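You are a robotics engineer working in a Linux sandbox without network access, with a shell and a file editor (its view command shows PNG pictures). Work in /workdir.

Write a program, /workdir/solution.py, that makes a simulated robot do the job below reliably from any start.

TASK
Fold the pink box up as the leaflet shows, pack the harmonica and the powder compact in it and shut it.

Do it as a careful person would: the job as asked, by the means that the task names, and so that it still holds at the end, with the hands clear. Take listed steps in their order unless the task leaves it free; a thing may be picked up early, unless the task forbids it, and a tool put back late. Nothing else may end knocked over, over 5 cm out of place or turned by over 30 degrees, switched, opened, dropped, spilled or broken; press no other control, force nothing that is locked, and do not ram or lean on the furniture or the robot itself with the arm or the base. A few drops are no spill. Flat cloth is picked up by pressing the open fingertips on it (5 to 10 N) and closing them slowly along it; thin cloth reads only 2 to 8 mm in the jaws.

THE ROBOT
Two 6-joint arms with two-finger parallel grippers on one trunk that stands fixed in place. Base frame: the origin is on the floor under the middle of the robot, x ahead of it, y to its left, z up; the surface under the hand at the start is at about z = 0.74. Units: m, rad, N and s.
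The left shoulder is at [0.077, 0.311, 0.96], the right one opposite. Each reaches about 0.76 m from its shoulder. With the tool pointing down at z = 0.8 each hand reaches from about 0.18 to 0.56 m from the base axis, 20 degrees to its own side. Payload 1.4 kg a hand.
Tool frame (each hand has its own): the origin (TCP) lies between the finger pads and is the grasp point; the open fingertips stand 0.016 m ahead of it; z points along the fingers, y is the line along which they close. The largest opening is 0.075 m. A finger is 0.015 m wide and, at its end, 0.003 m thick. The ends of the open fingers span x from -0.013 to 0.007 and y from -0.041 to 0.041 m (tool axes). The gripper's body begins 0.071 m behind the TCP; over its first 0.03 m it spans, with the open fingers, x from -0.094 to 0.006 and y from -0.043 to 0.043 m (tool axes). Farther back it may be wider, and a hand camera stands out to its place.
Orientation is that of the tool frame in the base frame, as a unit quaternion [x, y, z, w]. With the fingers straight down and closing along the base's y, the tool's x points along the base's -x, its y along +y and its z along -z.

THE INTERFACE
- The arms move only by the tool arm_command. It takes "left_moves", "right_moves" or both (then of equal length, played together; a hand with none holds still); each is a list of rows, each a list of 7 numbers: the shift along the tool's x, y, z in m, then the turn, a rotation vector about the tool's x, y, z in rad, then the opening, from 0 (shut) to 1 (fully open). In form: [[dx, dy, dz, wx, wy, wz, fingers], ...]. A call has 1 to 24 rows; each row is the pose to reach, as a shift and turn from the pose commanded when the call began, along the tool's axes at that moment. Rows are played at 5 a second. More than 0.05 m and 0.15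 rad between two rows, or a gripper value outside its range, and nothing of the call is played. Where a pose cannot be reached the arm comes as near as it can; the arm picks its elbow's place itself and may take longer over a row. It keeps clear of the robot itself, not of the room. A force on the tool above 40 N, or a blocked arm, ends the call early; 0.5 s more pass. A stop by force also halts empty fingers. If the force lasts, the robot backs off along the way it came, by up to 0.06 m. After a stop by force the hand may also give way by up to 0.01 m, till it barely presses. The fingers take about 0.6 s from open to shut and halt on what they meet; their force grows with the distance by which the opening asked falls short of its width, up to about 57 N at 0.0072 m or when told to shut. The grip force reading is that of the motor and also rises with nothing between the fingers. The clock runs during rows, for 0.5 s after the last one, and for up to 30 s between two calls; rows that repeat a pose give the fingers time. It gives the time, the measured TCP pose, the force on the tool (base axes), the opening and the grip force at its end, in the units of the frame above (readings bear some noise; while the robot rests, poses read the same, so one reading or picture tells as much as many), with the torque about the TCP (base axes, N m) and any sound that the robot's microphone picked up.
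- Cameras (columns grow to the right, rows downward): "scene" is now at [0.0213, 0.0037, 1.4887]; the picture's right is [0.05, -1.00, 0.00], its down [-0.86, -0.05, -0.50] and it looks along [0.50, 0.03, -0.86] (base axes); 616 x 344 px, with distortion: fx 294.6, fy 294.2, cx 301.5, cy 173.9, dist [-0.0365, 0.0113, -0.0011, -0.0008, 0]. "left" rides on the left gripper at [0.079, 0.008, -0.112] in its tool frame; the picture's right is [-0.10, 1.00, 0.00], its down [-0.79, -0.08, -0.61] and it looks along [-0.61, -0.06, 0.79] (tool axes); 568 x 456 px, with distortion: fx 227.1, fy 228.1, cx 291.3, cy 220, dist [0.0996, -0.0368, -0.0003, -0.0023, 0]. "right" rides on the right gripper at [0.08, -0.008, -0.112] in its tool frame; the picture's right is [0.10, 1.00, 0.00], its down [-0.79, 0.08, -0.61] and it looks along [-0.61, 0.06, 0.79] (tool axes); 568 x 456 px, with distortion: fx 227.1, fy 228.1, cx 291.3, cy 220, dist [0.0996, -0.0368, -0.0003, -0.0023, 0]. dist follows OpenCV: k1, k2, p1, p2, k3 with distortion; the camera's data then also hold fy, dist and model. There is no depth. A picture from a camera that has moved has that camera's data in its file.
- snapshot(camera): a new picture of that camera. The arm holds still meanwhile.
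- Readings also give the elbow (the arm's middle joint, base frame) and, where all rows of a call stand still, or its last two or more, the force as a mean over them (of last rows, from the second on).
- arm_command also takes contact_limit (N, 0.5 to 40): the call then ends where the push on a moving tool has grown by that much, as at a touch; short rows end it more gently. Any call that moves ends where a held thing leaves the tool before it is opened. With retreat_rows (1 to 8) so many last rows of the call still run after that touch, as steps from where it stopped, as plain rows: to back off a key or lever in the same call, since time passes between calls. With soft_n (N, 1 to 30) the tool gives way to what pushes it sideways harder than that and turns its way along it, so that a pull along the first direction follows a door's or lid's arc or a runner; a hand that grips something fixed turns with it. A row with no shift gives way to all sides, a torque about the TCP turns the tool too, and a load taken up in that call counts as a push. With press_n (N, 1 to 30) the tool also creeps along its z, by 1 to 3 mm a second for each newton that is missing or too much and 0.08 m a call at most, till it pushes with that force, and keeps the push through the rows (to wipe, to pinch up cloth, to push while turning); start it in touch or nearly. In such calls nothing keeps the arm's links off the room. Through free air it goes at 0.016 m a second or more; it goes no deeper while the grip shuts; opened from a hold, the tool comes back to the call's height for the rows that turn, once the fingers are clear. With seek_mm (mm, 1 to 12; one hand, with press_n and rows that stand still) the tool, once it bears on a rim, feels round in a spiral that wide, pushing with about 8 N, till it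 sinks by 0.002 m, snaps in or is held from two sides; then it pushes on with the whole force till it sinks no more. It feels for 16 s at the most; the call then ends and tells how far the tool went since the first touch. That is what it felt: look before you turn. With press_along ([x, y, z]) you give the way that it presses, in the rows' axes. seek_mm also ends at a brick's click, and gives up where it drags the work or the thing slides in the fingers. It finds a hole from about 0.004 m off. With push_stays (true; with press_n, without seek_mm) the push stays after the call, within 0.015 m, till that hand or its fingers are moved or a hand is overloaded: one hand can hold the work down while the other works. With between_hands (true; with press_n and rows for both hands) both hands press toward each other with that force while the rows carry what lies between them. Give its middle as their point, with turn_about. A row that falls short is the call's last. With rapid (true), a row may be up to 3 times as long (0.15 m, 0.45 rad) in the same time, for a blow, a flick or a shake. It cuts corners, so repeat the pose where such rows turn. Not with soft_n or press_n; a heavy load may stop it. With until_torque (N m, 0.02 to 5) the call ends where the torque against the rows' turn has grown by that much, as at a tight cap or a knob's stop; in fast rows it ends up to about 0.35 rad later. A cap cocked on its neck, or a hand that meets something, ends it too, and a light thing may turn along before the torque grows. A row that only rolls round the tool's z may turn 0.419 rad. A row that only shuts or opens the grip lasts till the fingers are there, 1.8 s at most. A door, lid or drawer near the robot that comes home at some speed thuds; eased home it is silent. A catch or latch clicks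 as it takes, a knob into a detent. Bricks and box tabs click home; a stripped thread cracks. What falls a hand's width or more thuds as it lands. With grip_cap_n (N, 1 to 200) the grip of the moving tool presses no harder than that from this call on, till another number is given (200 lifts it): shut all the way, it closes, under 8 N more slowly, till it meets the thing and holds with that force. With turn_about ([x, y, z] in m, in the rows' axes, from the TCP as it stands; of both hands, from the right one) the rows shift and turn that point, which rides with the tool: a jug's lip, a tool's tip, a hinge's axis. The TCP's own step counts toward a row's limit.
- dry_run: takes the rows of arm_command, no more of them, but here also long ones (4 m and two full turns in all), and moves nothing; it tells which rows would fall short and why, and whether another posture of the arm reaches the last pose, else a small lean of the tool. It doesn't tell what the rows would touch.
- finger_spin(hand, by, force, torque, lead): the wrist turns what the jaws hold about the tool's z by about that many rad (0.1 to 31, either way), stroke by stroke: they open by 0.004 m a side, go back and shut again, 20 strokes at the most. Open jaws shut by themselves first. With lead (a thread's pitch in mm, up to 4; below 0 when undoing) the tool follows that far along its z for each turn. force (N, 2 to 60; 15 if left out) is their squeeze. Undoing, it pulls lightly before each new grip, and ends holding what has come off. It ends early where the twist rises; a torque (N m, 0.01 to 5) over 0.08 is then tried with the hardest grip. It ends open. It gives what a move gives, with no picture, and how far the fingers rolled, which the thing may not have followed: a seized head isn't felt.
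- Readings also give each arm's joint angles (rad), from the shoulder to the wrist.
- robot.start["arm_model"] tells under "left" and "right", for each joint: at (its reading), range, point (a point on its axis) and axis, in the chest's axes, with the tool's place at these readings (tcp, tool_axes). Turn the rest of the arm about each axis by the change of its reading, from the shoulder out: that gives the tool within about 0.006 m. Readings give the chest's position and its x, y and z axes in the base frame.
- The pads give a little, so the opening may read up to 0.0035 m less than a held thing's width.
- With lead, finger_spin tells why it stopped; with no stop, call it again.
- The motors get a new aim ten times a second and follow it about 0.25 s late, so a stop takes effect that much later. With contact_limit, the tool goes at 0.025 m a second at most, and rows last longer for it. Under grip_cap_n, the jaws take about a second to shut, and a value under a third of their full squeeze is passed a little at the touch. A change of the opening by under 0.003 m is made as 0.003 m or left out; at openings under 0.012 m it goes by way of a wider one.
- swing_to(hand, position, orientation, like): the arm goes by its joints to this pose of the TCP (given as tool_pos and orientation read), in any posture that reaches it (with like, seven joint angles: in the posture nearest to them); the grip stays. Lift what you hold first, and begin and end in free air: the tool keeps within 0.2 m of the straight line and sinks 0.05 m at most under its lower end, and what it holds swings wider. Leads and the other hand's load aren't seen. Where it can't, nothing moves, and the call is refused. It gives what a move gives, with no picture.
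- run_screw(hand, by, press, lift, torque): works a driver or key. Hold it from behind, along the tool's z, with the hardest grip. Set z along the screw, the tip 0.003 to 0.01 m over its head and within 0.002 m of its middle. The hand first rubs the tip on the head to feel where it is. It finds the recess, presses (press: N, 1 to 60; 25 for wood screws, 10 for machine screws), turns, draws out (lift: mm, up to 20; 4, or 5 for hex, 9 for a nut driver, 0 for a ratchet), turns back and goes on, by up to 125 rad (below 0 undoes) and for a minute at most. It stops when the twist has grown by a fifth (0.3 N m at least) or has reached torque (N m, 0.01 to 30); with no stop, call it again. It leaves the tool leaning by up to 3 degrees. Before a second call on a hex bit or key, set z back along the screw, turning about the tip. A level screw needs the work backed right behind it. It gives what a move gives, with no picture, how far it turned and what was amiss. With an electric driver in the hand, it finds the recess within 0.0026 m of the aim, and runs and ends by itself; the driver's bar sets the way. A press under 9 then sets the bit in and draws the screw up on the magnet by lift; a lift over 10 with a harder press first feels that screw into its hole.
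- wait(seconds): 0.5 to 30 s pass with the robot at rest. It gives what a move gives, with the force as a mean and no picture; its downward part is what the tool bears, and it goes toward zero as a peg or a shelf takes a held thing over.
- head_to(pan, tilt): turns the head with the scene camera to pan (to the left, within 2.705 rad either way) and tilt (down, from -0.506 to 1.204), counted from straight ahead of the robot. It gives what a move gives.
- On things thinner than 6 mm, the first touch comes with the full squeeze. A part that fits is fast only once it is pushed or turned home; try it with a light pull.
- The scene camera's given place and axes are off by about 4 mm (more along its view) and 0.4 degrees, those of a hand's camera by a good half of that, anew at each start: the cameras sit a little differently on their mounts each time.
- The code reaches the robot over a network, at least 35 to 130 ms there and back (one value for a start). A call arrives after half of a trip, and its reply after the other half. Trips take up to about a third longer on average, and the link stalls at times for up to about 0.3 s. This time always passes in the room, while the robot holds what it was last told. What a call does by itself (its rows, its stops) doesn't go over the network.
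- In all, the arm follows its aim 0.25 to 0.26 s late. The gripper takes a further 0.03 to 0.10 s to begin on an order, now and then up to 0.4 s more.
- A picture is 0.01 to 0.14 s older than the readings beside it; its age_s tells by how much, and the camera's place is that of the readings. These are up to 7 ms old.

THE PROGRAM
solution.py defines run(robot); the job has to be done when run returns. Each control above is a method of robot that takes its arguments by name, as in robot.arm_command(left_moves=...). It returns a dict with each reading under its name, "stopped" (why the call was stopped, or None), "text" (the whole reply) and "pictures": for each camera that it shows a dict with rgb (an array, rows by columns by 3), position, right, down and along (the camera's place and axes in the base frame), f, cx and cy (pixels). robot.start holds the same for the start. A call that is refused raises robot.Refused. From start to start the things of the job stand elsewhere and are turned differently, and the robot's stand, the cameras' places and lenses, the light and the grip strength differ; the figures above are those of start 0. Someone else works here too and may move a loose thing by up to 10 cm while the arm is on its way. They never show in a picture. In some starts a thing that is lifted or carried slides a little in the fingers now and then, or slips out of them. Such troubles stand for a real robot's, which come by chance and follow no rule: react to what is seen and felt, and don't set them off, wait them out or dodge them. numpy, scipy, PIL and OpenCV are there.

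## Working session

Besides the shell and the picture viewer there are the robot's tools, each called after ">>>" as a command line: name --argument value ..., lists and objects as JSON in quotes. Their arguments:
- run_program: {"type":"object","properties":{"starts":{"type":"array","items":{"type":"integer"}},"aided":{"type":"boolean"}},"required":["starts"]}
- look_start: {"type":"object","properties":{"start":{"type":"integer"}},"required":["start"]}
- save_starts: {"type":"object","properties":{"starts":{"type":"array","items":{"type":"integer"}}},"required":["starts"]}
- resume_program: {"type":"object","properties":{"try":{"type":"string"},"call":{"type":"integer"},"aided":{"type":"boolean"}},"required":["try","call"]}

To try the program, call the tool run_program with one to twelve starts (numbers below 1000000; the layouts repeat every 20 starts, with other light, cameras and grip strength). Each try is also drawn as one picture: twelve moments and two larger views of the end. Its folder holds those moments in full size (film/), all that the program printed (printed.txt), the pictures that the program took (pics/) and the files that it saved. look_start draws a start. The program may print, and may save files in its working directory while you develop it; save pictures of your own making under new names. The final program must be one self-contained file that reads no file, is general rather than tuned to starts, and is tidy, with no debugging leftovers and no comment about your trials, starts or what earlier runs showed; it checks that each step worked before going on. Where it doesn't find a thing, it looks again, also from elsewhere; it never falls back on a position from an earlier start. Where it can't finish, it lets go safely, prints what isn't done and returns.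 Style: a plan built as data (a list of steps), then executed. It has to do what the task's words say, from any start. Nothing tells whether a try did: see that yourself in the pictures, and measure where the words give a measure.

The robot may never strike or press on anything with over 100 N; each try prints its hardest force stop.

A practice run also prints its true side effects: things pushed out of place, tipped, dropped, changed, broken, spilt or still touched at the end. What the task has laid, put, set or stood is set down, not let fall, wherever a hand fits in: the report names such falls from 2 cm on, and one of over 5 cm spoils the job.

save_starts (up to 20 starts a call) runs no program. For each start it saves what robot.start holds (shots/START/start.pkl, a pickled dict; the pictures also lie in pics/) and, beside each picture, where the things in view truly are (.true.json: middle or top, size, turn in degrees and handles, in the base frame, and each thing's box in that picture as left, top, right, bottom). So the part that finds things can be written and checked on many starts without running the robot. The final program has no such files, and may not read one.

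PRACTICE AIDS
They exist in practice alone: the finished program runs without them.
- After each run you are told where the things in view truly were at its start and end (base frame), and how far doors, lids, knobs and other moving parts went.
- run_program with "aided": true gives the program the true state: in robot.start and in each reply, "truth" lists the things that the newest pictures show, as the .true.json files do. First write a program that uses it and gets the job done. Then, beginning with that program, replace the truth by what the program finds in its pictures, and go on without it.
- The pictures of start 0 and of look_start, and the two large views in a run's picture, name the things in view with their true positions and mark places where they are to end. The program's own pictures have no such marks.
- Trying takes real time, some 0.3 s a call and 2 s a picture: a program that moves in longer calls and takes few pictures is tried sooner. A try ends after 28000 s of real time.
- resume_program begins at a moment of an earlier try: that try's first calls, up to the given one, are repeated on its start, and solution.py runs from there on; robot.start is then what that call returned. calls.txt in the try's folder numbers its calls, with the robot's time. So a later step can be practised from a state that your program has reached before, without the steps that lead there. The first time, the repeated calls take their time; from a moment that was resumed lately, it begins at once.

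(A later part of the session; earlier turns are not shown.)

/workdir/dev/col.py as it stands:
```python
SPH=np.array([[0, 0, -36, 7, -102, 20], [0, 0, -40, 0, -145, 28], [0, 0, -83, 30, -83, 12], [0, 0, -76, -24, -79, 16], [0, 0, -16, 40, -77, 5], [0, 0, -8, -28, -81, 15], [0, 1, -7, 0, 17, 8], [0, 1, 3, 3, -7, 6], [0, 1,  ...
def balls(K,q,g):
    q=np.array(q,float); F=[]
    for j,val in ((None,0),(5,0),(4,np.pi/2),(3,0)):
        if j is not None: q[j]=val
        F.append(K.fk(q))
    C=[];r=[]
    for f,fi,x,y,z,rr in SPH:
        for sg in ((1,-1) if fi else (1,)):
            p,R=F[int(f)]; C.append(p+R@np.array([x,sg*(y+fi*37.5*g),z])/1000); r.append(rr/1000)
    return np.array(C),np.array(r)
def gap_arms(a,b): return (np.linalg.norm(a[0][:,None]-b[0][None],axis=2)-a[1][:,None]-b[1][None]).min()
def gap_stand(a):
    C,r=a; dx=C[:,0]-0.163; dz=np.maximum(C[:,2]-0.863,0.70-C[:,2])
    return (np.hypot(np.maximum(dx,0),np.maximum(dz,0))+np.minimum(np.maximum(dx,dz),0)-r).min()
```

```bash
cd /workdir; cat src/f_hands.py src/g_job.py
```

```text
# ---------------------------------------------------------------- moving the hands

WIDE = 75.0
TIP = 16.0


class Trouble(Exception):
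    """A step did not work."""


@dataclass(frozen=True)
class Pose:
    """Where a hand is to be, in box axes and mm: its `point` (tool axes) is at `at` and pushes with `push` (N)."""
    at: tuple
    axes: np.ndarray
    gap: float = WIDE
    point: tuple = (0, 0, TIP)
    push: tuple = (0, 0, 0)

    def but(self, **changes):
        return replace(self, **changes)

    def shifted(self, shift):
        return self.but(at=np.add(self.at, shift), push=(0, 0, 0))

    def toward(self, other, share):
        def mix(a, b):
            return np.multiply(a, 1 - share) + np.multiply(b, share)
        return Pose(mix(self.at, other.at), self.axes @ from_rotvec(share * to_rotvec(self.axes.T @ other.axes)),
                    mix(self.gap, other.gap), mix(self.point, other.point), mix(self.push, other.push))


class Hands:
    """Drives the arms, making up for their flaws, their softness and their joints' friction."""

    def __init__(self, robot, belief):
        self.robot, self.belief, self.arms = robot, belief, belief.arms
        self.reading = robot.start
        self.aim, self.goal, self.load, self.way, self.trim = {}, {}, {}, {}, {}
        self.opening = {hand: min(WIDE, self.gap(hand)) for hand in HANDS}
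        for hand in HANDS:
            self.start_from_reading(hand)

    def read_pose(self, hand):
        return (Rotation.from_quat(self.reading[hand + "_orientation"]).as_matrix(),
                np.array(self.reading[hand + "_tool_pos"]))

    def start_from_reading(self, hand):
        self.aim[hand], self.goal[hand] = self.read_pose(hand), self.joints(hand)
        self.load[hand], self.way[hand], self.trim[hand] = np.zeros((3, 6))

    def joints(self, hand):
        return np.array(self.reading[hand + "_joint angles"])[JOINTS]

    def gap(self, hand):
        return self.reading[hand + "_finger_gap"] * 1000

    def pose(self, hand, point=(0, 0, TIP), q=None):
        """The pose that a hand has, or has at the joint readings q."""
        R, place = self.arms[hand].pose(self.joints(hand) if q is None else q, self.belief.flaw(hand))
        B, centre = self.belief.box()
        return Pose(B.T @ ((place - centre) * 1000 + R @ point), B.T @ R, self.opening[hand], point)

    def solve(self, hand, pose, seed=None):
        """Joint readings for a pose, the joint torques of its push, and the miss in mm."""
        B, centre = self.belief.box()
        R, arm, flaw = B @ pose.axes, self.arms[hand], self.belief.flaw(hand)
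        lever = R @ pose.point / 1000
        place = centre + B @ pose.at / 1000 - lever
        q, miss = arm.solve_afresh(R, place, flaw) if seed is None else arm.solve(R, place, seed, flaw)
        force = B @ pose.push
        return q, arm.chain(q)[2].T @ np.r_[force, np.cross(lever, force)], miss * 1000

    def command(self, hand):
        """The pose to command so that a hand reaches its goal and pushes with its load."""
        arm = self.arms[hand]
        q = self.goal[hand] + self.load[hand] / STIFFNESS + FRICTION_LAG * self.way[hand] + self.trim[hand]
        return (*arm.pose(np.clip(q, arm.low + 0.01, arm.high - 0.01)), self.opening[hand])

    def play(self, hand, path, **options):
        """Runs a path of (joint readings, joint torques, opening in mm)."""
        queue = []
        for q, load, gap in path:
            self.way[hand] = np.clip(self.way[hand] + (q - self.goal[hand]) / 0.002, -1, 1)
            self.goal[hand], self.load[hand], self.opening[hand] = q, load, float(np.clip(gap, 0, WIDE))
            queue.append(self.command(hand))
        self.send(hand, queue, **options)

    def send(self, hand, queue, **options):
        """Commands a queue of (axes, place, opening). Any stop makes both arms forget what they were told."""
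        while queue:
            R, place = last = self.aim[hand]
            part = []
            while queue and len(part) < 24:
                twist, shift = to_rotvec(last[0].T @ queue[0][0]), queue[0][1] - last[1]
                count = int(max(np.linalg.norm(shift) / 0.047, np.linalg.norm(twist) / 0.143)) + 1
                last = (last[0] @ from_rotvec(twist / count), last[1] + shift / count)
                part.append((*last, queue[0][2] if count > 1 else queue.pop(0)[2]))
            rows = [[*map(float, R.T @ (at - place)), *map(float, to_rotvec(R.T @ axes)), gap / WIDE]
                    for axes, at, gap in part]
            self.reading = self.robot.arm_command(**{hand + "_moves": rows}, **options)
            stopped = self.reading["stopped"] or "out of reach" in self.reading["text"] and "a pose is out of reach"
            self.aim[hand] = last
            if stopped and "left the tool" in stopped:
                self.aim = {each: self.read_pose(each) for each in HANDS}
                if self.load[OTHER[hand]].any():
                    self.send(OTHER[hand], [self.command(OTHER[hand])])
                row = re.search(r"row (\d+)", stopped)
                queue = part[min(int(row[1]) if row else 0, len(part) - 1):] + queue
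            elif stopped:
                for each in HANDS if self.reading["stopped"] else (hand,):
                    self.start_from_reading(each)
                raise Trouble(f"the {hand} arm was stopped: {stopped}")

    def move(self, hand, *poses, mm=25, degrees=7, rest=0, **options):
        """Goes straight from pose to pose, by at most so many mm and degrees a row, and rests for so many rows."""
        q, load, path = self.goal[hand], self.load[hand], []
        last = self.pose(hand, poses[0].point, q)
        for pose in poses:
            last = last.but(push=pose.push) if pose is poses[0] else last
            count = 1 + int(max(np.linalg.norm(np.subtract(pose.at, last.at)) / mm, abs(pose.gap - last.gap) / 20,
                                np.degrees(np.linalg.norm(to_rotvec(last.axes.T @ pose.axes))) / degrees,
                                abs(self.solve(hand, pose.but(at=last.at, axes=last.axes), q)[1] - load).max() / 2))
            before = load
            for share in np.arange(1, count + 1) / count:
                between = last.toward(pose, share)
                q, load, miss = self.solve(hand, between, q)
                if miss > 15:
                    raise Trouble(f"a pose is out of the {hand} arm's reach")
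                load = before + (load - before) * share if pose is poses[0] else load
                path.append((q, load, between.gap))
            last = pose
        self.play(hand, path + path[-1:] * rest, **options)

    def swing(self, hand, q, gap):
        """Goes by the joints, through free air."""
        count = 2 + int(abs(q - self.goal[hand]).max() / 0.11)
        self.trim[hand] = self.trim[hand] / 2
        self.play(hand, [(step, np.zeros(6), gap) for step in np.linspace(self.goal[hand], q, count + 1)[1:]])

    def travel(self, hand, pose):
        q, _, miss = self.solve(hand, pose)
        if miss > 15:
            raise Trouble(f"a pose is out of the {hand} arm's reach")
        self.swing(hand, q, pose.gap)

    def learn_trim(self, hand):
        """After a slow move through free air, lets the next moves make up for what this one missed."""
        self.trim[hand] = self.trim[hand] + 0.5 * np.clip(self.goal[hand] - self.joints(hand), -0.01, 0.01)

    def park(self, hand):
        q, _ = self.arms[hand].solve_afresh(np.diag([-1.0, 1, -1]), np.array([0.3, SIDE[hand] * 0.36, 0.99]))
        if abs(q - self.goal[hand]).max() > 0.05:
            self.swing(hand, q, self.opening[hand])

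# ---------------------------------------------------------------- looking

U, V = np.eye(3)[:2]
# Poses from which a left hand looks at the flat blank: its shift from the blank's middle (m),
# its lean away from the arm's foot and to its left, and its roll (degrees).
SURVEY = [((0.0, 0.09, 0.14), 0, 0, 0), ((0.07, 0.02, 0.07), 35, 0, 55), ((-0.03, 0.03, 0.07), 0, -30, 50),
          ((0.0, 0.0, 0.05), 0, 0, -10), ((0.03, 0.10, 0.07), 10, 25, -40), ((0.0, 0.06, 0.06), -5, -15, -70)]


def leaning(direction, degrees):
    """Points down, leant by so many degrees toward a level direction."""
    return np.sin(np.radians(degrees)) * unit(direction) - np.cos(np.radians(degrees)) * UP


class Job:
    """The robot, what it believes, and its ways to look."""

    def __init__(self, robot):
        self.robot = robot
        self.belief = Belief(robot.start)
        self.hands = Hands(robot, self.belief)

    def picture(self, camera):
        return View(self.robot.snapshot(camera=camera)["pictures"][camera])

    def look(self, camera, widest=10, guesses=({},)):
        """Updates the belief from a new picture. Returns the edge samples that it shows."""
        self.view = self.picture(camera)
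        q = None if camera == "scene" else self.hands.joints(camera)
        return self.belief.see(camera, self.view, q, widest, guesses)

    def expect(self, name, angle, sigma=3):
        self.belief.reset(FOLD[name], angle, sigma)

    def check(self, camera):
        """Looks at a box that may have slid a little."""
        self.belief.loosen(PART["box"], (0.008, 0.008, 0.05))
        return self.look(camera, 16)

    def angle(self, name):
        return self.belief.mean[FOLD[name]]


def find_box(job):
    for hand in HANDS:
        job.hands.park(hand)
    for pan, tilt in ((0, 1.1), (0.35, 1.0), (-0.35, 1.0)):
        job.hands.reading = job.robot.head_to(pan=pan, tilt=tilt)
        view = job.picture("scene")
        if job.belief.search_box(view) and len(job.belief.see("scene", view, None, 6)):
            return
    raise Trouble("the box is not to be seen")


def calibrate(job, hand):
    """Learns an arm's flaws and its camera's mount by looking at the flat blank from several sides."""
    side, views, good = SIDE[hand], [], 0
    for shift, out, across, roll in SURVEY:
        B, centre = job.belief.box()
        at = np.r_[np.clip(centre[:2], (0.33, -0.03), (0.37, 0.03)), TABLE] + np.multiply(shift, (1, side, 1))
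        ahead = unit((at - job.belief.arms[hand].points[0]) * (1, 1, 0))
        left = np.cross(UP, ahead)
        z = np.tan(np.radians(out)) * ahead + side * np.tan(np.radians(across)) * left - UP
        axes = frame(z, left) @ turn(UP, side * np.radians(roll))
        job.hands.travel(hand, Pose(B.T @ (at - centre) * 1000, B.T @ axes))
        good += len(job.look(hand, 32 if good < 2 else 16)) > 0
        views.append(job.view)
    job.belief.see_fingertips(hand, views)
    job.hands.park(hand)
    if good < 4:
        raise Trouble(f"the {hand} camera does not see the blank")
```

```bash
cd /workdir; cat src/h_fold.py src/i_lid.py; cat dev/x4.py dev/y1.py
```

```text
# ---------------------------------------------------------------- folding

FINGER = 3.0
BITE = 13.0


def crease_keeps(bend):
    """The angle to which a crease springs back from its sharpest bend."""
    return max(0.0, 0.57 * (bend - 12.5))


def touch_down(job, hand, pose, above=12):
    """Lowers a hand gently onto its place and then builds up the pose's push."""
    job.hands.move(hand, pose.shifted(above * UP), mm=14)
    job.hands.learn_trim(hand)
    job.hands.move(hand, pose.shifted(-UP), pose, mm=4)


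def drag(job, hand, goal):
    """Slides the box to (x, y, yaw), with the open fingertips pressed on its lying back wall."""
    grip = Pose((0, 106, CARD), frame(-UP, U), push=-9 * UP)
    for _ in range(5):
        B, centre = job.belief.box()
        shift, twist = B.T @ (np.r_[goal[:2], TABLE] - centre) * 1000, goal[2] - job.belief.mean[2]
        if np.linalg.norm(shift) < 7 and abs(twist) < 0.06:
            return
        end = grip.but(at=turn(UP, twist) @ grip.at + shift, axes=turn(UP, twist) @ grip.axes)
        pull = grip.push + 5.5 * unit(end.at - grip.at)
        job.hands.travel(hand, grip.shifted(70 * UP))
        touch_down(job, hand, grip)
        job.hands.move(hand, grip.but(push=pull), end.but(push=pull), mm=6, degrees=2, rest=1)
        reached = job.hands.pose(hand)
        job.hands.move(hand, reached.but(push=grip.push), reached, reached.shifted(70 * UP))
        job.belief.reset(PART["box"], goal, (0.015, 0.015, 0.15))
        job.look(hand, 32)
    raise Trouble("the box does not slide to where it can be worked on")


class Crease:
    """The crease of a panel whose parent lies flat, as a hand that closes its jaws along `jaws` works it."""

    def __init__(self, name, along, jaws):
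        (u, v), (du, dv) = PANELS[name][1:3]
        self.name, self.out, self.jaws = name, np.array([du, dv, 0.0]), np.array(jaws, float)
        self.hinge = np.array([u, along, CARD / 2] if du else [along, v, CARD / 2])
        self.width = max(np.dot(corner - self.hinge[:2], (du, dv)) for corner in PANELS[name][3][0])
        self.outer = np.sign(np.dot(self.jaws, self.out))

    def axes(self, tilt):
        return frame(leaning(self.out, tilt), self.jaws)

    def on_outside(self, angle, radius):
        """A point on the panel's outer face when it stands at this angle."""
        return self.hinge + radius * leaning(self.out, 90 + angle) + CARD / 2 * leaning(self.out, angle)

    def hover(self, angle=0):
        """Open jaws over the panel, from where the hand's camera sees it."""
        return self.astride(-3, WIDE, 12).shifted((45 + 0.6 * angle) * UP)

    def astride(self, tilt, gap, inset, press=0.0):
        """The inner fingertip presses on the card, so far inside the crease."""
        return Pose(self.hinge - inset * self.out + CARD / 2 * UP, self.axes(tilt), gap,
                    (0, -self.outer * (gap / 2 + FINGER), TIP), -press * UP)

    def by_edge(self, angle, press=0.0, gap=None):
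        """The panel's edge lies a little way up the outer pad; the inner fingertip lies on its face."""
        slant = np.radians(min(angle, 90))
        if gap is None:
            gap = min(WIDE, BITE / np.tan(slant) + CARD / np.sin(slant))
        return Pose(self.on_outside(angle, self.width), self.axes(max(angle - 90, 0)), gap,
                    (0, self.outer * gap / 2, TIP - BITE), -press * UP)

    def on_face(self, angle, tilt, gap, press):
        """The outer fingertip presses on the outer face of a panel that is bent over."""
        return Pose(self.on_outside(angle, self.width - BITE), self.axes(tilt), gap,
                    (0, self.outer * gap / 2, TIP), press * leaning(-self.out, 0.5 * (180 - angle)))


def pry_up(job, hand, crease):
    """Pins the card with one fingertip, grips the lying panel's edge with the other pad and tilts the hand."""
    inset, press, tilt = 12, 27, 44
    gap = inset + crease.width - FINGER
    touch_down(job, hand, crease.astride(-3, WIDE, inset, press))
    job.hands.move(hand, crease.astride(-3, gap, inset, press).but(gap=gap - 14), rest=2, grip_cap_n=18)
    job.hands.move(hand, crease.astride(tilt, gap - 4, inset - 4, press).but(gap=gap - 18), degrees=6)
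    held = job.hands.gap(hand) > gap - 14
    job.hands.move(hand, crease.astride(tilt, gap, inset - 4, 15).but(gap=WIDE), rest=1, grip_cap_n=200)
    job.hands.move(hand, crease.astride(tilt, WIDE, inset - 4), crease.astride(tilt / 2, WIDE, inset).shifted(20 * UP),
                   crease.hover())
    job.expect(crease.name, crease_keeps(tilt + 2) if held else 5, 3 if held else 6)
    return held


def pinch_up(job, hand, crease, top):
    """Shuts the jaws on a raised panel, which stands it up, and bends it on to `top`. True if they hold it."""
    angle = job.angle(crease.name)
    touch_down(job, hand, crease.by_edge(angle, gap=WIDE).shifted(8 * crease.out), above=25)
    poses = [crease.by_edge(a, 6) for a in (angle, 30, 40, 50, 65, 90, top) if a >= angle]
    job.hands.move(hand, *[pose.but(gap=max(pose.gap - 5, 0)) for pose in poses], mm=6, degrees=5, rest=1)
    return job.hands.gap(hand) > 0.8


# How a bent panel is pressed down: its angle, the hand's tilt, the jaws' gap and the push.
PRESS_SIDE = ((136, 44, 0, 19.5), (141, 42, 14, 22), (149, 20, 26, 24.5), (157, 4, 28, 26))
PRESS_WING = ((136, 44, 0, 6), (143, 42, 14, 7), (156, 20, 26, 8), (174, 4, 28, 15))


def press_flat(job, hand, crease, pressing):
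    """Bends a raised panel over, presses it flat and lets it rise again slowly."""
    held, kept = pinch_up(job, hand, crease, 132), 88
    for row in pressing:
        job.hands.move(hand, crease.on_face(*row), mm=6, degrees=4, rest=1)
    job.hands.move(hand, *[crease.on_face(a, 0, 28, 0) for a in (150, 132, 112, kept, kept - 14)], mm=10)
    job.hands.move(hand, job.hands.pose(hand).shifted(35 * UP), crease.hover(kept))
    job.expect(crease.name, kept if held else 10, 3 if held else 10)
    for name in CREASES:
        if held and PANELS[name][0] == crease.name:
            job.expect(name, -17)
    return held


def fold_lying(job, hand, crease, pressing):
    """Folds a panel that lies on the table: pries it up, then presses it flat so that it stays upright."""
    job.hands.travel(hand, crease.hover().shifted(60 * UP))
    job.hands.move(hand, crease.hover())
    job.check(hand)
    raised = False
    for _ in range(6):
        folded = raised and press_flat(job, hand, crease, pressing)
        raised = not raised and pry_up(job, hand, crease)
        job.check(hand)
        if folded:
            job.hands.move(hand, job.hands.pose(hand).shifted(40 * UP))
            return
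    raise Trouble(f"the {crease.name} panel does not stay up")


def lift_edge(job, hand, crease):
    """Pries a lying panel up a little, so that a finger gets under its edge."""
    job.hands.travel(hand, crease.hover().shifted(70 * UP))
    job.hands.move(hand, crease.hover())
    for _ in range(3):
        job.check(hand)
        if pry_up(job, hand, crease):
            job.check(hand)
            job.hands.move(hand, job.hands.pose(hand).shifted(50 * UP))
            return
    raise Trouble(f"the {crease.name} panel does not come off the table")


def on_panel(angles, name, spot, pointing, face, gap=0.0, press=0.0):
    """Fingertips at a spot of a panel, pointing along it, with the tool's y out of its inner (1) or outer (-1) face."""
    R, t = panel_poses(angles)[name]
    return Pose(R @ (*spot, CARD / 2) + t, R @ frame((*pointing, 0), face * UP), gap, push=-press * UP)


def back_off(pose, mm):
    return pose.shifted(-mm * pose.axes[:, 2])


def pin(job, hand, spot, axes):
    """Holds the card down on the table with the shut fingertips."""
    pose = Pose((*spot, CARD), axes, 0, push=-22 * UP)
    job.hands.travel(hand, pose.shifted(110 * UP))
    touch_down(job, hand, pose)


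def unpin(job, hand):
    pose = job.hands.pose(hand)
    job.hands.move(hand, pose, pose.shifted(110 * UP))
    job.hands.park(hand)


def fold_ear(job, hand, name, face, slant):
    """Pinches an ear from above and twists it well past its place."""
    side, (u, v), (_, dv), _ = PANELS[name]
    s, stands, splay, top = np.sign(u), job.angle(side), job.angle(name), 163

    def grip(ear, wall=88, gap=0.0):
        return on_panel({**job.belief.angles(), side: wall, name: ear}, name, (s * 123, v + dv * 38), (-s, dv * slant), face, gap)

    def around(ear):
        return grip(ear, gap=45).but(at=grip(ear, stands).at)

    job.hands.travel(hand, around(splay / 2).shifted(85 * UP))
    job.hands.move(hand, around(splay / 2).shifted(40 * UP))
    job.check(hand)
    job.hands.move(hand, around(splay / 2), mm=14)
    job.hands.move(hand, grip(0), mm=4, rest=1)
    job.hands.move(hand, *[grip(ear) for ear in np.linspace(0, top, 7)[1:]], rest=1)
    held = job.hands.gap(hand) > 0.8
    kept = crease_keeps(top)
    job.hands.move(hand, grip(110), grip(kept), around(kept), around(kept).shifted(85 * UP), mm=14)
    if not held:
        raise Trouble(f"the {name} slipped from the jaws")
    job.expect(name, kept)
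    job.check(hand)


def flatten_ear(job, hand, name):
    """Sweeps a back ear round with one finger and squeezes it against its side wall, so that it stays square."""
    side, (u, v), _, _ = PANELS[name]
    s, height = np.sign(u), 36
    root = s * (81.5 + height / np.tan(np.radians(job.angle(side))))

    def finger(inward, behind, gap, push=(0, 0)):
        return Pose((root - s * inward, v + behind, height), frame(leaning(-V, 14), U), gap, (0, -s * gap / 2, TIP),
                    (-s * push[0], push[1], 0))

    job.hands.travel(hand, finger(-32, 44, 0).shifted(90 * UP))
    job.hands.move(hand, finger(-32, 44, 0).shifted(45 * UP))
    job.check(hand)
    job.hands.move(hand, finger(-32, 44, 0), finger(-8, 44, 0), finger(10, 42, 0, (2.5, -1)), finger(32, 30, 0, (1.5, -2)),
                   finger(34, 26, 48, (1, -2.3)), finger(33, 0, 43, (0, -2.5)), finger(25, -26, 29, (0, -1.5)), mm=10)
    shut = finger(0, -28, 0).but(at=(s * 80, v - 28, height))
    job.hands.move(hand, shut, mm=4, rest=2)
    held = job.hands.gap(hand) > 4
    job.hands.move(hand, finger(16, -28, 18), finger(38, -12, 41), finger(40, 12, 48), finger(40, 12, 60).shifted(40 * UP),
                   finger(40, -40, 60).shifted(40 * UP), finger(40, -40, 60), mm=12)
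    job.hands.move(hand, finger(50, -40, 44, (2, 0)), mm=4, rest=1)
    job.hands.move(hand, finger(40, -40, 66), finger(40, -40, 66).shifted(70 * UP), mm=12)
    if not held:
        raise Trouble(f"the {name} slipped from the finger")
    job.expect(name, crease_keeps(175))
    job.expect(side, 87)
    job.check(hand)


def side_grip(job, wall, gap=0.0, press=0.0):
    return on_panel({**job.belief.angles(), "side+": wall}, "side+", (122, 30), (-1, -0.85), -1, gap, press)


def hold_side(job, hand):
    """Pinches the far side wall, as it leans, and presses the box onto the table."""
    around = side_grip(job, 87, 70)
    job.hands.travel(hand, around.shifted(90 * UP))
    job.hands.move(hand, around.shifted(40 * UP))
    job.check(hand)
    job.hands.move(hand, around, mm=14)
    job.hands.move(hand, side_grip(job, 87), rest=2)
    if job.hands.gap(hand) < 0.8:
        raise Trouble("the jaws missed the side wall")
    job.hands.move(hand, side_grip(job, 90.5, 0, 16))


def let_go(job, hand, gap=40):
    pose = job.hands.pose(hand)
    job.hands.move(hand, pose.but(gap=job.hands.opening[hand]), pose.but(gap=gap), rest=1)
    job.hands.move(hand, pose.but(gap=gap).shifted(90 * UP))
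    job.hands.park(hand)


ALONG_FRONT = -38


def raise_front(job, hand):
    """Pinches the pried inner wall and carries the front wall up by it, with little bend between the two."""
    def grip(front, bend, gap=0.0):
        angles = {**job.belief.angles(), "front": front, "rim": 0.15 * bend, "inner": 0.85 * bend}
        return on_panel(angles, "inner", (ALONG_FRONT, -200 + BITE), (0, 1), 1, gap)

    def under_edge(front, bend, gap):
        pose = grip(front, bend)
        return Pose(back_off(pose, BITE).at, slanted, gap, (0, -gap / 2 - CARD / 2, TIP - BITE - 2))

    slanted = frame(leaning(V, 42), V)
    outside = Pose((ALONG_FRONT, -210, 2), slanted, 40, (0, -20, TIP))
    job.hands.travel(hand, outside.shifted(110 * UP))
    job.hands.move(hand, outside.shifted(50 * UP))
    job.check(hand)
    touch_down(job, hand, outside)
    job.hands.move(hand, outside.shifted(19 * V), under_edge(1, 24, 30), under_edge(5, 32, 12), grip(10, 38), mm=6, rest=1)
    where(job, hand, 'pinch'); peek(job)
    job.hands.move(hand, *[grip(front, 40 - 0.25 * front) for front in (24, 38, 52, 66, 78)], mm=10, rest=1)
    held = job.hands.gap(hand) > 0.8
    where(job, hand, 'lift'); peek(job)
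    job.hands.move(hand, grip(60, 20), grip(40, 20), grip(40, 20, 36), back_off(grip(40, 20, 36), 35), mm=12)
    peek(job)
    if not held:
        raise Trouble("the jaws missed the inner wall")


def on_inner_wall(front, rim, inner, reach, tilt, gap, ahead, down):
    """The leading fingertip on the inner wall's outer face, `reach` beyond its crease, pushing ahead and down."""
    R, t = panel_poses({**dict.fromkeys(CREASES, 0), "front": front, "rim": rim, "inner": inner})["inner"]
    return Pose(R @ (ALONG_FRONT, -142.5 - reach, 0) + t, frame(leaning(V, tilt), V), gap,
                (0, gap / 2 + FINGER / 2, TIP), ahead * V - down * UP)


# The inner wall is pushed close to its crease, so that the narrow rim bends first.
ROLL = [(50, 3, 20, 19, 45, 50, 1.5, 0), (65, 3, 24, 19, 45, 50, 2, 0), (80, 4, 26, 18, 45, 44, 2.5, 0.5),
        (90, 8, 34, 16, 48, 36, 5, 4.5), (90, 22, 41, 15, 48, 30, 5, 8), (90, 48, 41, 15, 36, 25, 4, 10),
        (90, 72, 42, 16, 24, 23, 4, 10), (90, 90, 45, 20, 10, 23, 4, 8), (90, 90, 56, 32, 2, 26, 3, 5),
        (90, 90, 62, 45, 0, 30, 3, 4), (90, 90, 65, 56, 0, 32, 3, 3)]


def roll_in(job, hand):
    """Pushes the front wall upright, rolls the inner wall in over the ears and squeezes it home."""
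    start = on_inner_wall(38, 2, 18, 19, 45, 50, 0, 0)
    job.hands.move(hand, start.shifted((0, -55, 45)), start.shifted((0, -35, 0)), start.shifted((0, -8, 0)), mm=14)
    for row in ROLL:
        pose = on_inner_wall(*row)
        job.hands.move(hand, pose, mm=8)
        if row[1] > 60: where(job, hand, 'roll', pose.point); peek(job)
    home = Pose((ALONG_FRONT, -73, 9), pose.axes, 0)
    job.hands.move(hand, pose.but(push=(0, 0, 0)), home.but(gap=8), home, mm=4, rest=3); where(job, hand, 'squeeze'); peek(job)
    for name, angle in (("front", 90), ("rim", 82), ("inner", 98)):
        job.expect(name, angle, 0.5)


# ---------------------------------------------------------------- the lid

def front_grip(tilt=0, gap=0.0, press=0.0):
    return Pose((-20, -73, 28), frame(leaning(V, tilt), V), gap, push=-press * UP)


def hold_front(job, hand):
    """Pinches the double front wall and presses the box onto the table."""
    around = front_grip(gap=50)
    job.hands.travel(hand, around.shifted(120 * UP))
    job.hands.move(hand, around.shifted(60 * UP))
    job.check(hand)
    job.hands.move(hand, around, mm=14)
    job.hands.move(hand, front_grip(), rest=2)
    if not 6 < job.hands.gap(hand) < 13:
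        raise Trouble("the jaws missed the front wall")
    job.hands.move(hand, front_grip(press=18))


def slide_held(job, hand, goal):
    """Slides the box to (x, y, yaw) by the wall that a hand holds."""
    grip = job.hands.pose(hand).but(gap=0)
    B, centre = job.belief.box()
    shift, twist = B.T @ (np.r_[goal[:2], TABLE] - centre) * 1000, turn(UP, goal[2] - job.belief.mean[2])
    end = grip.but(at=twist @ grip.at + shift, axes=twist @ grip.axes)
    job.hands.move(hand, grip, end, mm=10, degrees=2.5, rest=1)
    job.hands.move(hand, end.but(push=-18 * UP))
    job.belief.reset(PART["box"], goal, (0.01, 0.01, 0.08))
    job.look("scene", 16)


def raise_lid(job, hand):
    """Bends the pried flap over and lifts the lid and the back wall by it."""
    def grip(back, flap, gap=0.0):
        angles = {**job.belief.angles(), "back": back, "lid": 4, "flap": flap}
        return on_panel(angles, "flap", (0, 330 - BITE), (0, -1), -1, gap)

    crease = Crease("flap", 0, V)
    job.hands.move(hand, crease.hover())
    if not pinch_up(job, hand, crease, 118):
        raise Trouble("the jaws missed the flap")
    where(job, hand, 'pinch'); peek(job)
    job.hands.move(hand, *[grip(back, 75 - 0.55 * back) for back in range(0, 92, 13)], mm=14, rest=1)
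    held = job.hands.gap(hand) > 0.8
    where(job, hand, 'lift'); peek(job)
    job.hands.move(hand, grip(70, 45), grip(44, 65), grip(44, 52), grip(44, 52, 40), back_off(grip(44, 52, 40), 45), mm=14)
    for name, angle in (("back", 45), ("lid", 2), ("flap", 52)):
        job.expect(name, angle, 5)
    if not held:
        raise Trouble("the flap slipped from the jaws")
    job.hands.park(hand)
    job.check("scene")
park=lambda j,h:j.hands.park(h)
PLAN=[("find",find_box),('drag',drag,'left',(0.370,0.01,np.radians(20))),
 ('pin',pin,'right',(0,-118),frame(leaning(V,26),V)),('s-',fold_lying,'left',Crease('side-',40,U),PRESS_SIDE),('s+',fold_lying,'left',Crease('side+',45,U),PRESS_SIDE),('park',park,'left'),('unpin',unpin,'right'),
 ('pry',lift_edge,'right',Crease('inner',-20,V)),('park',park,'right'),
 ('pin',pin,'left',(35,255),frame(-UP,V)),('fe+',fold_ear,'right','front ear+',1,-0.25),('fe-',fold_ear,'right','front ear-',1,-0.2),('park',park,'right'),('unpin',unpin,'left'),
 ('pin',pin,'right',(-10,-124),frame(leaning(V,24),V)),('be-',flatten_ear,'left','back ear-'),('be+',flatten_ear,'left','back ear+'),('unpin',unpin,'right'),
 ('hold',hold_side,'left'),('raise',raise_front,'right'),('roll',roll_in,'right'),('go',let_go,'right'),('go',let_go,'left')]
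def LID(goal): return [('hf',hold_front,'right'),('slide',slide_held,'right',goal),('w-',fold_lying,'left',Crease('wing-',226,U),PRESS_WING),('w+',fold_lying,'left',Crease('wing+',226,U),PRESS_WING),
  ('flap',lift_edge,'left',Crease('flap',0,V)),('lid',raise_lid,'left')]
```

```bash
cd /workdir; cat src/c_view.py; cat dev/wrap.py dev/mk.sh
```

```text
# ---------------------------------------------------------------- pictures

MAP_CELL = 0.004
MAP_POINTS = np.dstack([*np.mgrid[0.0:0.8:MAP_CELL, -0.6:0.6:MAP_CELL], np.full((200, 300), TABLE)])


def dark_tip(bright, near, half=14, zoom=8):
    """The pixel of the top of a dark wedge that rises from below to about the pixel `near`, or None."""
    size = 2 * half + 1
    patch = cv2.resize(cv2.getRectSubPix(bright, (size, size), tuple(map(float, near))), None,
                       fx=zoom, fy=zoom, interpolation=cv2.INTER_CUBIC)
    dark, light = np.percentile(patch, 3), np.median(patch[:half * zoom])
    _, labels, stats, _ = cv2.connectedComponentsWithStats((patch < (dark + light) / 2).astype(np.uint8))
    if light < 1.4 * dark or len(stats) < 2:
        return None
    rows, columns = np.nonzero(labels == 1 + stats[1:, cv2.CC_STAT_AREA].argmax())
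    top = columns[rows < rows.min() + 1.5 * zoom]
    if rows.min() == 0 or np.ptp(top) > 8 * zoom:
        return None
    return near + (np.array([top.mean() + 0.5, rows.min()]) / zoom - size / 2)


class View:
    """A picture without its lens distortion, and the colour maps that the fits use."""

    def __init__(self, picture):
        self.K = np.array([[picture["f"], 0, picture["cx"]], [0, picture["fy"], picture["cy"]], [0, 0, 1]])
        rgb = np.ascontiguousarray(picture["rgb"])
        self.height, self.width = rgb.shape[:2]
        maps = cv2.initUndistortRectifyMap(self.K, np.array(picture["dist"], float), None, self.K,
                                           (self.width, self.height), cv2.CV_32FC1)
        self.rgb = cv2.remap(rgb.astype(np.float32), *maps, cv2.INTER_CUBIC)
        self.inside = cv2.erode(cv2.remap(np.ones(rgb.shape[:2], np.uint8), *maps, cv2.INTER_NEAREST),
                                np.ones((5, 5)), borderValue=0)
        r, g, b = gaussian_filter(self.rgb, (0.7, 0.7, 0)).transpose(2, 0, 1)
        self.pink = r + b - 2 * g
        self.yellow = (g - b) / (g + 25)
        self.bright = (r + g + b) / 3
        self.place = (np.array([picture["right"], picture["down"], picture["along"]]).T,
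                      np.array(picture["position"]))

    def pixels(self, points):
        """Pixels of points given in camera axes."""
        return points[..., :2] / np.maximum(points[..., 2:], 1e-6) * self.K.diagonal()[:2] + self.K[:2, 2]

    def sample(self, image, pixels):
        return map_coordinates(image, [pixels[..., 1], pixels[..., 0]], order=1, mode="constant")

    def from_above(self, image, place):
        """An image laid on the table's plane, as a map of MAP_POINTS; place is the camera's."""
        pixels = self.pixels((MAP_POINTS - place[1]) @ place[0]).astype(np.float32)
        return cv2.remap(image.astype(np.float32), pixels, None, cv2.INTER_LINEAR)

    def card_or_wood(self):
        """1 where the picture shows pink card, -1 where it shows the table, else 0."""
        redness = self.pink / (3 * self.bright + 30)
        card = (redness > 0.075) & (self.yellow < 0.16)
        wood = (redness < 0.04) & (self.yellow > 0.16)
        return (card.astype(np.float32) - wood) * self.inside

    def paint(self, canvas, corners, value, scale):
        """Fills the outline of a convex body whose corners are given in camera axes (mm)."""
        ahead, behind = corners[corners[:, 2] >= 15], corners[corners[:, 2] < 15]
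        if not len(ahead):
            return
        cuts = [a + (b - a) * (15 - a[2]) / (b[2] - a[2]) for a in ahead for b in behind]
        pixels = (self.pixels(np.vstack([ahead, *cuts])) + 0.5) * scale - 0.5
        cv2.fillConvexPoly(canvas, cv2.convexHull(np.round(pixels * 4).astype(np.int32)), value, cv2.LINE_8, 2)

    def draw_box(self, poses, angles, scale=3):
        """Share of each pixel that shows card; poses take each panel into camera axes."""
        canvas = np.zeros((self.height * scale, self.width * scale), np.uint8)
        flat = {"base": True}
        for name in CREASES:
            flat[name] = flat[PANELS[name][0]] and abs(angles[name]) < 4
        shown = [all(flat[name] for name in needs) for _, needs in GAPS]
        for lying in (True, False):
            for name, (R, t) in poses.items():
                for piece in PANELS[name][3] if flat[name] == lying else ():
                    corners = np.array([(u, v, w) for u, v in piece for w in (0, CARD)])
                    self.paint(canvas, corners @ R.T + t, 255, scale)
            R, t = poses["base"]
            for (gap, _), show in zip(GAPS, shown) if lying else ():
                if show:
                    self.paint(canvas, np.array([(u, v, CARD) for u, v in gap]) @ R.T + t, 0, scale)
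        cover = cv2.resize(canvas, (self.width, self.height), interpolation=cv2.INTER_AREA) / np.float32(255)
        return cover, np.array(shown + [True])

    def match_edges(self, poses, angles, reach):
        """Seeks the box's outline within `reach` pixels of where the poses put it.

        Returns the numbers of the edge samples found, their pixels and normals, and how many were sought."""
        cover, shown = self.draw_box(poses, angles)
        cover = gaussian_filter(cover, 0.9)
        R, t = (np.array([pose[i] for pose in poses.values()])[EDGE_PANEL] for i in (0, 1))
        points = np.einsum("nij,nj->ni", R, EDGE_POINT) + t
        at = self.pixels(points)
        along = self.pixels(points + np.einsum("nij,nj->ni", R, EDGE_TANGENT)) - at
        stretch = np.linalg.norm(along, axis=1) + 1e-9
        normal = along[:, ::-1] * (1, -1) / stretch[:, None]
        step = self.sample(cover, at - normal) - self.sample(cover, at + normal)
        normal *= np.where(step < 0, -1, 1)[:, None]
        keep = (points[:, 2] > 30) & shown[EDGE_GAP] & (self.sample(self.inside, at) > 0)
        keep &= np.where(EDGE_GAP >= 0, abs(step) > 0.08, abs(step) > 0.6) & (stretch > 0.15)
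        index = np.flatnonzero(keep)
        at, normal, gap = at[index], normal[index], EDGE_GAP[index] >= 0

        def profile(image, half):
            return self.sample(image, at[:, None] + normal[:, None] * np.arange(-half, half + 0.1, 0.5)[:, None])

        pattern = profile(cover, 4)
        card = pattern[:, None] > 0.9
        pattern = pattern - pattern.mean(1, keepdims=True)
        size = (pattern ** 2).sum(1, keepdims=True) + 1e-6
        pink, yellow, bright, inside = (np.lib.stride_tricks.sliding_window_view(profile(image, reach + 4), 17, 1)
                                        for image in (self.pink, self.yellow, self.bright, self.inside))
        gain = np.einsum("nsk,nk->ns", pink, pattern) / size
        likeness = gain * np.sqrt(size / (17 * pink.var(2) + 1e-3))
        on_wood = (yellow[..., -3] - yellow[..., 2] > 0.09) & (bright[..., -3] > 0.4 * bright[..., 2])
        in_card = ((pink > 20) | ~card).all(2)
        good = (likeness > 0.75) & (gain > 25) & (inside.min(2) > 0) & np.where(gap[:, None], in_card, on_wood)
        best = np.where(good, gain, 0).argmax(1)
        rows = np.arange(len(best))
        found = good[rows, best] & (best > 0) & (best < gain.shape[1] - 1)
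        best = best.clip(1, gain.shape[1] - 2)
        a, b, c = (gain[rows, best + k] for k in (-1, 0, 1))
        found &= (b >= a) & (b >= c)
        shift = (best + 0.5 * (a - c) / np.minimum(a - 2 * b + c, -1e-6)) / 2 - reach
        return index[found], (at + normal * shift[:, None])[found], normal[found], len(index)

    def fit(self, model, mean, cov, reaches):
        """Iterated Kalman update of a state; model(state) gives the panel poses in camera axes and the angles.

        Returns the new mean and covariance, the edge samples that agree with it, and how many were sought."""
        state, prior, sigma = mean.copy(), np.linalg.inv(cov), np.sqrt(cov.diagonal())
        info, agree, sought = prior, np.zeros(0, int), 0
        for reach in reaches:
            index, pixels, normal, sought = self.match_edges(*model(state), reach)
            if len(index) < 8:
                break

            def misses(x):
                poses = model(x)[0].values()
                R, t = (np.array([pose[i] for pose in poses])[EDGE_PANEL[index]] for i in (0, 1))
                return ((self.pixels(np.einsum("nij,nj->ni", R, EDGE_POINT[index]) + t) - pixels) * normal).sum(1)

            miss = misses(state)
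            slope = np.array([misses(state + 1e-3 * e) - miss for e in np.diag(sigma)]).T / (1e-3 * sigma)
            change = np.zeros(len(state))
            for spread in reach * np.array([0.6, 0.4, 0.25, 0.2, 0.2]):
                weight = 1 / (1 + ((miss + slope @ change) / spread) ** 2) ** 2 / (1 + spread) ** 2
                info = prior + slope.T @ (slope * weight[:, None])
                change = -np.linalg.solve(info, slope.T @ (weight * miss) + prior @ (state - mean))
            state = state + change
            agree = index[abs(miss + slope @ change) < 1.0]
        return state, np.linalg.inv(info), agree, sought


# ================================================================ DEV WRAPPER
import pickle, glob, time, traceback
exec(open('/workdir/dev/col.py').read().replace('K.fk(q)','K(q)'))
np.set_printoptions(precision=1, suppress=True, linewidth=200, legacy='1.25')
MOCK=globals().get('MOCK',False)
TRUE={'side+':'right side','side-':'left side','front ear+':'right front ear','front ear-':'left front ear','back ear+':'right back ear','back ear-':'left back ear','front':'front wall','rim':'wall top','inner':'inner wall','back':'back wall','lid':'lid','flap':'lid flap','wing+':'right lid wing','wing-':'left lid wing'}
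BRIEF={n:n.replace('front ear','fe').replace('back ear','be').replace('side','s').replace('wing','w') for n in TRUE}
class Spy:
    def __init__(s,robot,n=0): s.robot=robot; s.start=robot.start; s.Refused=robot.Refused; s.n=n; s.truth=robot.start.get('truth',[]); s.log=[]
    def __getattr__(s,name):
        def f(**k):
            o=getattr(s.robot,name)(**k); s.n+=1
            if name=='snapshot': s.truth=o.get('truth',[])
            for l in o.get('text','').split('\n'):
                if any(w in l for w in ('sound','heard','out of reach','meet','click','thud')): print(f'  #{s.n} !',l[:150])
            if o.get('stopped'): print(f'  #{s.n} STOP',o['stopped'][8:75])
            s.last=o; return o
        return f
def true_state(truth):
    a={}; box=None
    for t in truth:
        if t['name']=='pink box': box=t
        for n,tn in TRUE.items():
            if t['name']=='pink box '+tn: a[n]=t['now']
    return box,a
def tell(job,tag='',est=True):
    box,a=true_state(job.robot.truth); b=job.belief; e=b.angles(); s=f'#{job.robot.n} {tag}'
    if box: s+=f" box({box['centre'][0]*1000:.0f},{box['centre'][1]*1000:.0f},{box['yaw']:.0f}"+(f",tilt{box['tilt']}" if box['tilt'] else '')+')'
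    if box and est: s+=' err'+str((b.mean[:3]-[*box['centre'][:2],np.radians(box['yaw'])])*[1000,1000,57.3])
    old=job.__dict__.setdefault('told',{})
    for n in a:
        if abs(a[n]-old.get(n,0))>1.5 or est and abs(a[n]-e[n])>4: s+=f' {BRIEF[n]}={a[n]:.0f}'+(f'/{e[n]:.0f}' if est else ''); old[n]=a[n]
    print(s)
def peek(job,tag='',cam='scene'):
    if not MOCK: job.robot.snapshot(camera=cam); tell(job,tag,False)
def where(job,h,tag='',point=(0,0,16)):
    H=job.hands; p=H.pose(h,point); g=H.pose(h,point,H.goal[h])
    if not MOCK: print(f'#{job.robot.n} {tag} {h[0]} at',p.at,'off',p.at-g.at,'F',job.belief.box()[0].T@H.reading[h+'_force'],f"gap {H.gap(h):.1f} g{H.reading[h+'_grip_force']:.0f}")
QUIET=False
_see=Belief.see
def see(self,camera,view,q,widest,guesses=({},)):
    prior=(self.mean.copy(),self.cov.copy()); ag=_see(self,camera,view,q,widest,guesses)
    JOB.robot.log.append(dict(n=JOB.robot.n,camera=camera,q=q,prior=prior,mean=self.mean.copy(),agree=ag,widest=widest,guesses=guesses,pic=JOB.robot.last['pictures'][camera],truth=JOB.robot.truth))
    if not QUIET or not len(ag): tell(JOB,f'{camera[0]}{self.quality}'+('' if len(ag) else ' REJECTED'))
    return ag
Belief.see=see
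def hand_points(g):
    P=[(x,s*(g/2+t),z) for s in(-1,1) for z in(8,0,-15,-30,-42) for x in(6,np.interp(-z,[-16,15,30,42],[-6,-35,-55,-94])) for t in(0,3+(16-z)*.364*(x>0))]
    return np.array(P+[(x,y,z) for x in(6,-94) for y in(-43,43) for z in(-55,-100)]+[(x,y,z) for x in(62,100) for y in(-21,21) for z in(-100,-130)],float)
WORST={}
def check(H,hand,path):
    def bl(h,q,g): return balls(lambda q:H.arms[h].pose(q,H.belief.flaw(h))[::-1],q,g/75)
    o=bl(OTHER[hand],H.goal[OTHER[hand]],H.opening[OTHER[hand]])
    for q,load,g in path:
        b=bl(hand,q,g); bc=bl(hand,q+load/STIFFNESS,g); R,p=H.arms[hand].pose(q,H.belief.flaw(hand)); arm=H.arms[hand]; c=q+load/STIFFNESS
        for k,v in(('arms',min(gap_arms(b,o),gap_arms(bc,o))*1000),('stand',min(gap_stand(b),gap_stand(bc))*1000),('table',min((hand_points(g)@R.T)[:,2].min()+(p[2]-TABLE)*1000+8,(b[0][-7:,2]-b[1][-7:]-TABLE).min()*1000)),('limit',min((c-arm.low).min(),(arm.high-c).min())*573)):
            WORST[k]=min(WORST.get(k,999),round(v))
if MOCK:
    _play=Hands.play
    def play(self,hand,path,**k): check(self,hand,path); return _play(self,hand,path,**k)
    Hands.play=play
    _solve=Hands.solve
    def solve(self,hand,pose,seed=None):
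        r=_solve(self,hand,pose,seed); WORST['miss']=min(WORST.get('miss',999),-round(r[2])); return r
    Hands.solve=solve
    Hands.gap=lambda s,h:s.reading[h+"_finger_gap"]*1000+9
    Job.picture=lambda s,c:None
    Job.look=lambda s,c,*a,**k:setattr(s,'view',None) or np.arange(len(EDGE_PANEL))
    Belief.see=lambda *a:np.arange(len(EDGE_PANEL)); Belief.see_fingertips=lambda *a:None
    def search(self,view): t=true_state(JOB.robot.truth)[0]; self.mean[:3]=[*t['centre'][:2],np.radians(t['yaw'])]; return True
    Belief.search_box=search
def save_state(job,i):
    H=job.hands
    pickle.dump(dict(i=i,start=job.first,mean=job.belief.mean,cov=job.belief.cov,H={k:getattr(H,k) for k in('aim','goal','load','way','trim','opening','reading')},
        job={k:v for k,v in job.__dict__.items() if k not in('robot','belief','hands','view','first')}),open(f'state_{job.robot.n}.pkl','wb'))
def dev_run(robot,plan,resume=None,first=None):
    global JOB
    spy=Spy(robot); i0=0
    if resume and not MOCK:
        S=pickle.load(open(f'/workdir/runs/{resume[0]}/state_{resume[1]}.pkl','rb')); spy.start=S['start']; spy.n=resume[1]; i0=S['i'] if first is None else first
    JOB=job=Job(spy); job.first=spy.start
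    if resume and not MOCK:
        job.belief.mean,job.belief.cov=S['mean'],S['cov']; job.hands.__dict__.update(S['H']); job.__dict__.update(S['job'])
    try:
        for i in range(i0,len(plan)):
            what,step,*args=plan[i]; WORST.clear()
            if not MOCK: print(f'== {i} {what} @{spy.n} t={job.hands.reading["clock"]}'); save_state(job,i)
            try: step(job,*args)
            except Trouble as e:
                if not MOCK: raise
                print('  ',i,what,e)
            if MOCK: bad={k:v for k,v in WORST.items() if v<{'miss':-1}.get(k,10)}; bad and print('  ',i,what,bad)
        if not MOCK: print(f'== end @{spy.n} t={job.hands.reading["clock"]}'); save_state(job,len(plan))
    except Exception as e:
        print('FAILED in',what,repr(e),WORST if MOCK else '')
        if not isinstance(e,Trouble): print(traceback.format_exc()[-700:])
    if not MOCK: pickle.dump(spy.log,open('looks.pkl','wb'))
TRACE=None
_move=Hands.move
def move(self,hand,*poses,**k):
    _move(self,hand,*poses,**k)
    if TRACE is not None and not MOCK:
        where(JOB,hand,'',poses[-1].point)
        if TRACE: peek(JOB,'',hand if TRACE=='hand' else TRACE)
Hands.move=move
def trace(job,mode):
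    global TRACE; TRACE=mode
def stepwise(job,cam='hand'):
    """every pose of a move becomes its own traced move"""
    def move(self,hand,*poses,**k):
        for p in poses:
            _move(self,hand,p,**k); where(JOB,hand,'',p.point)
            if cam: peek(JOB,'',hand if cam=='hand' else cam)
    if not MOCK: Hands.move=move
#!/bin/bash
cd /workdir; cat src/*.py dev/wrap.py "$@" > solution.py
```

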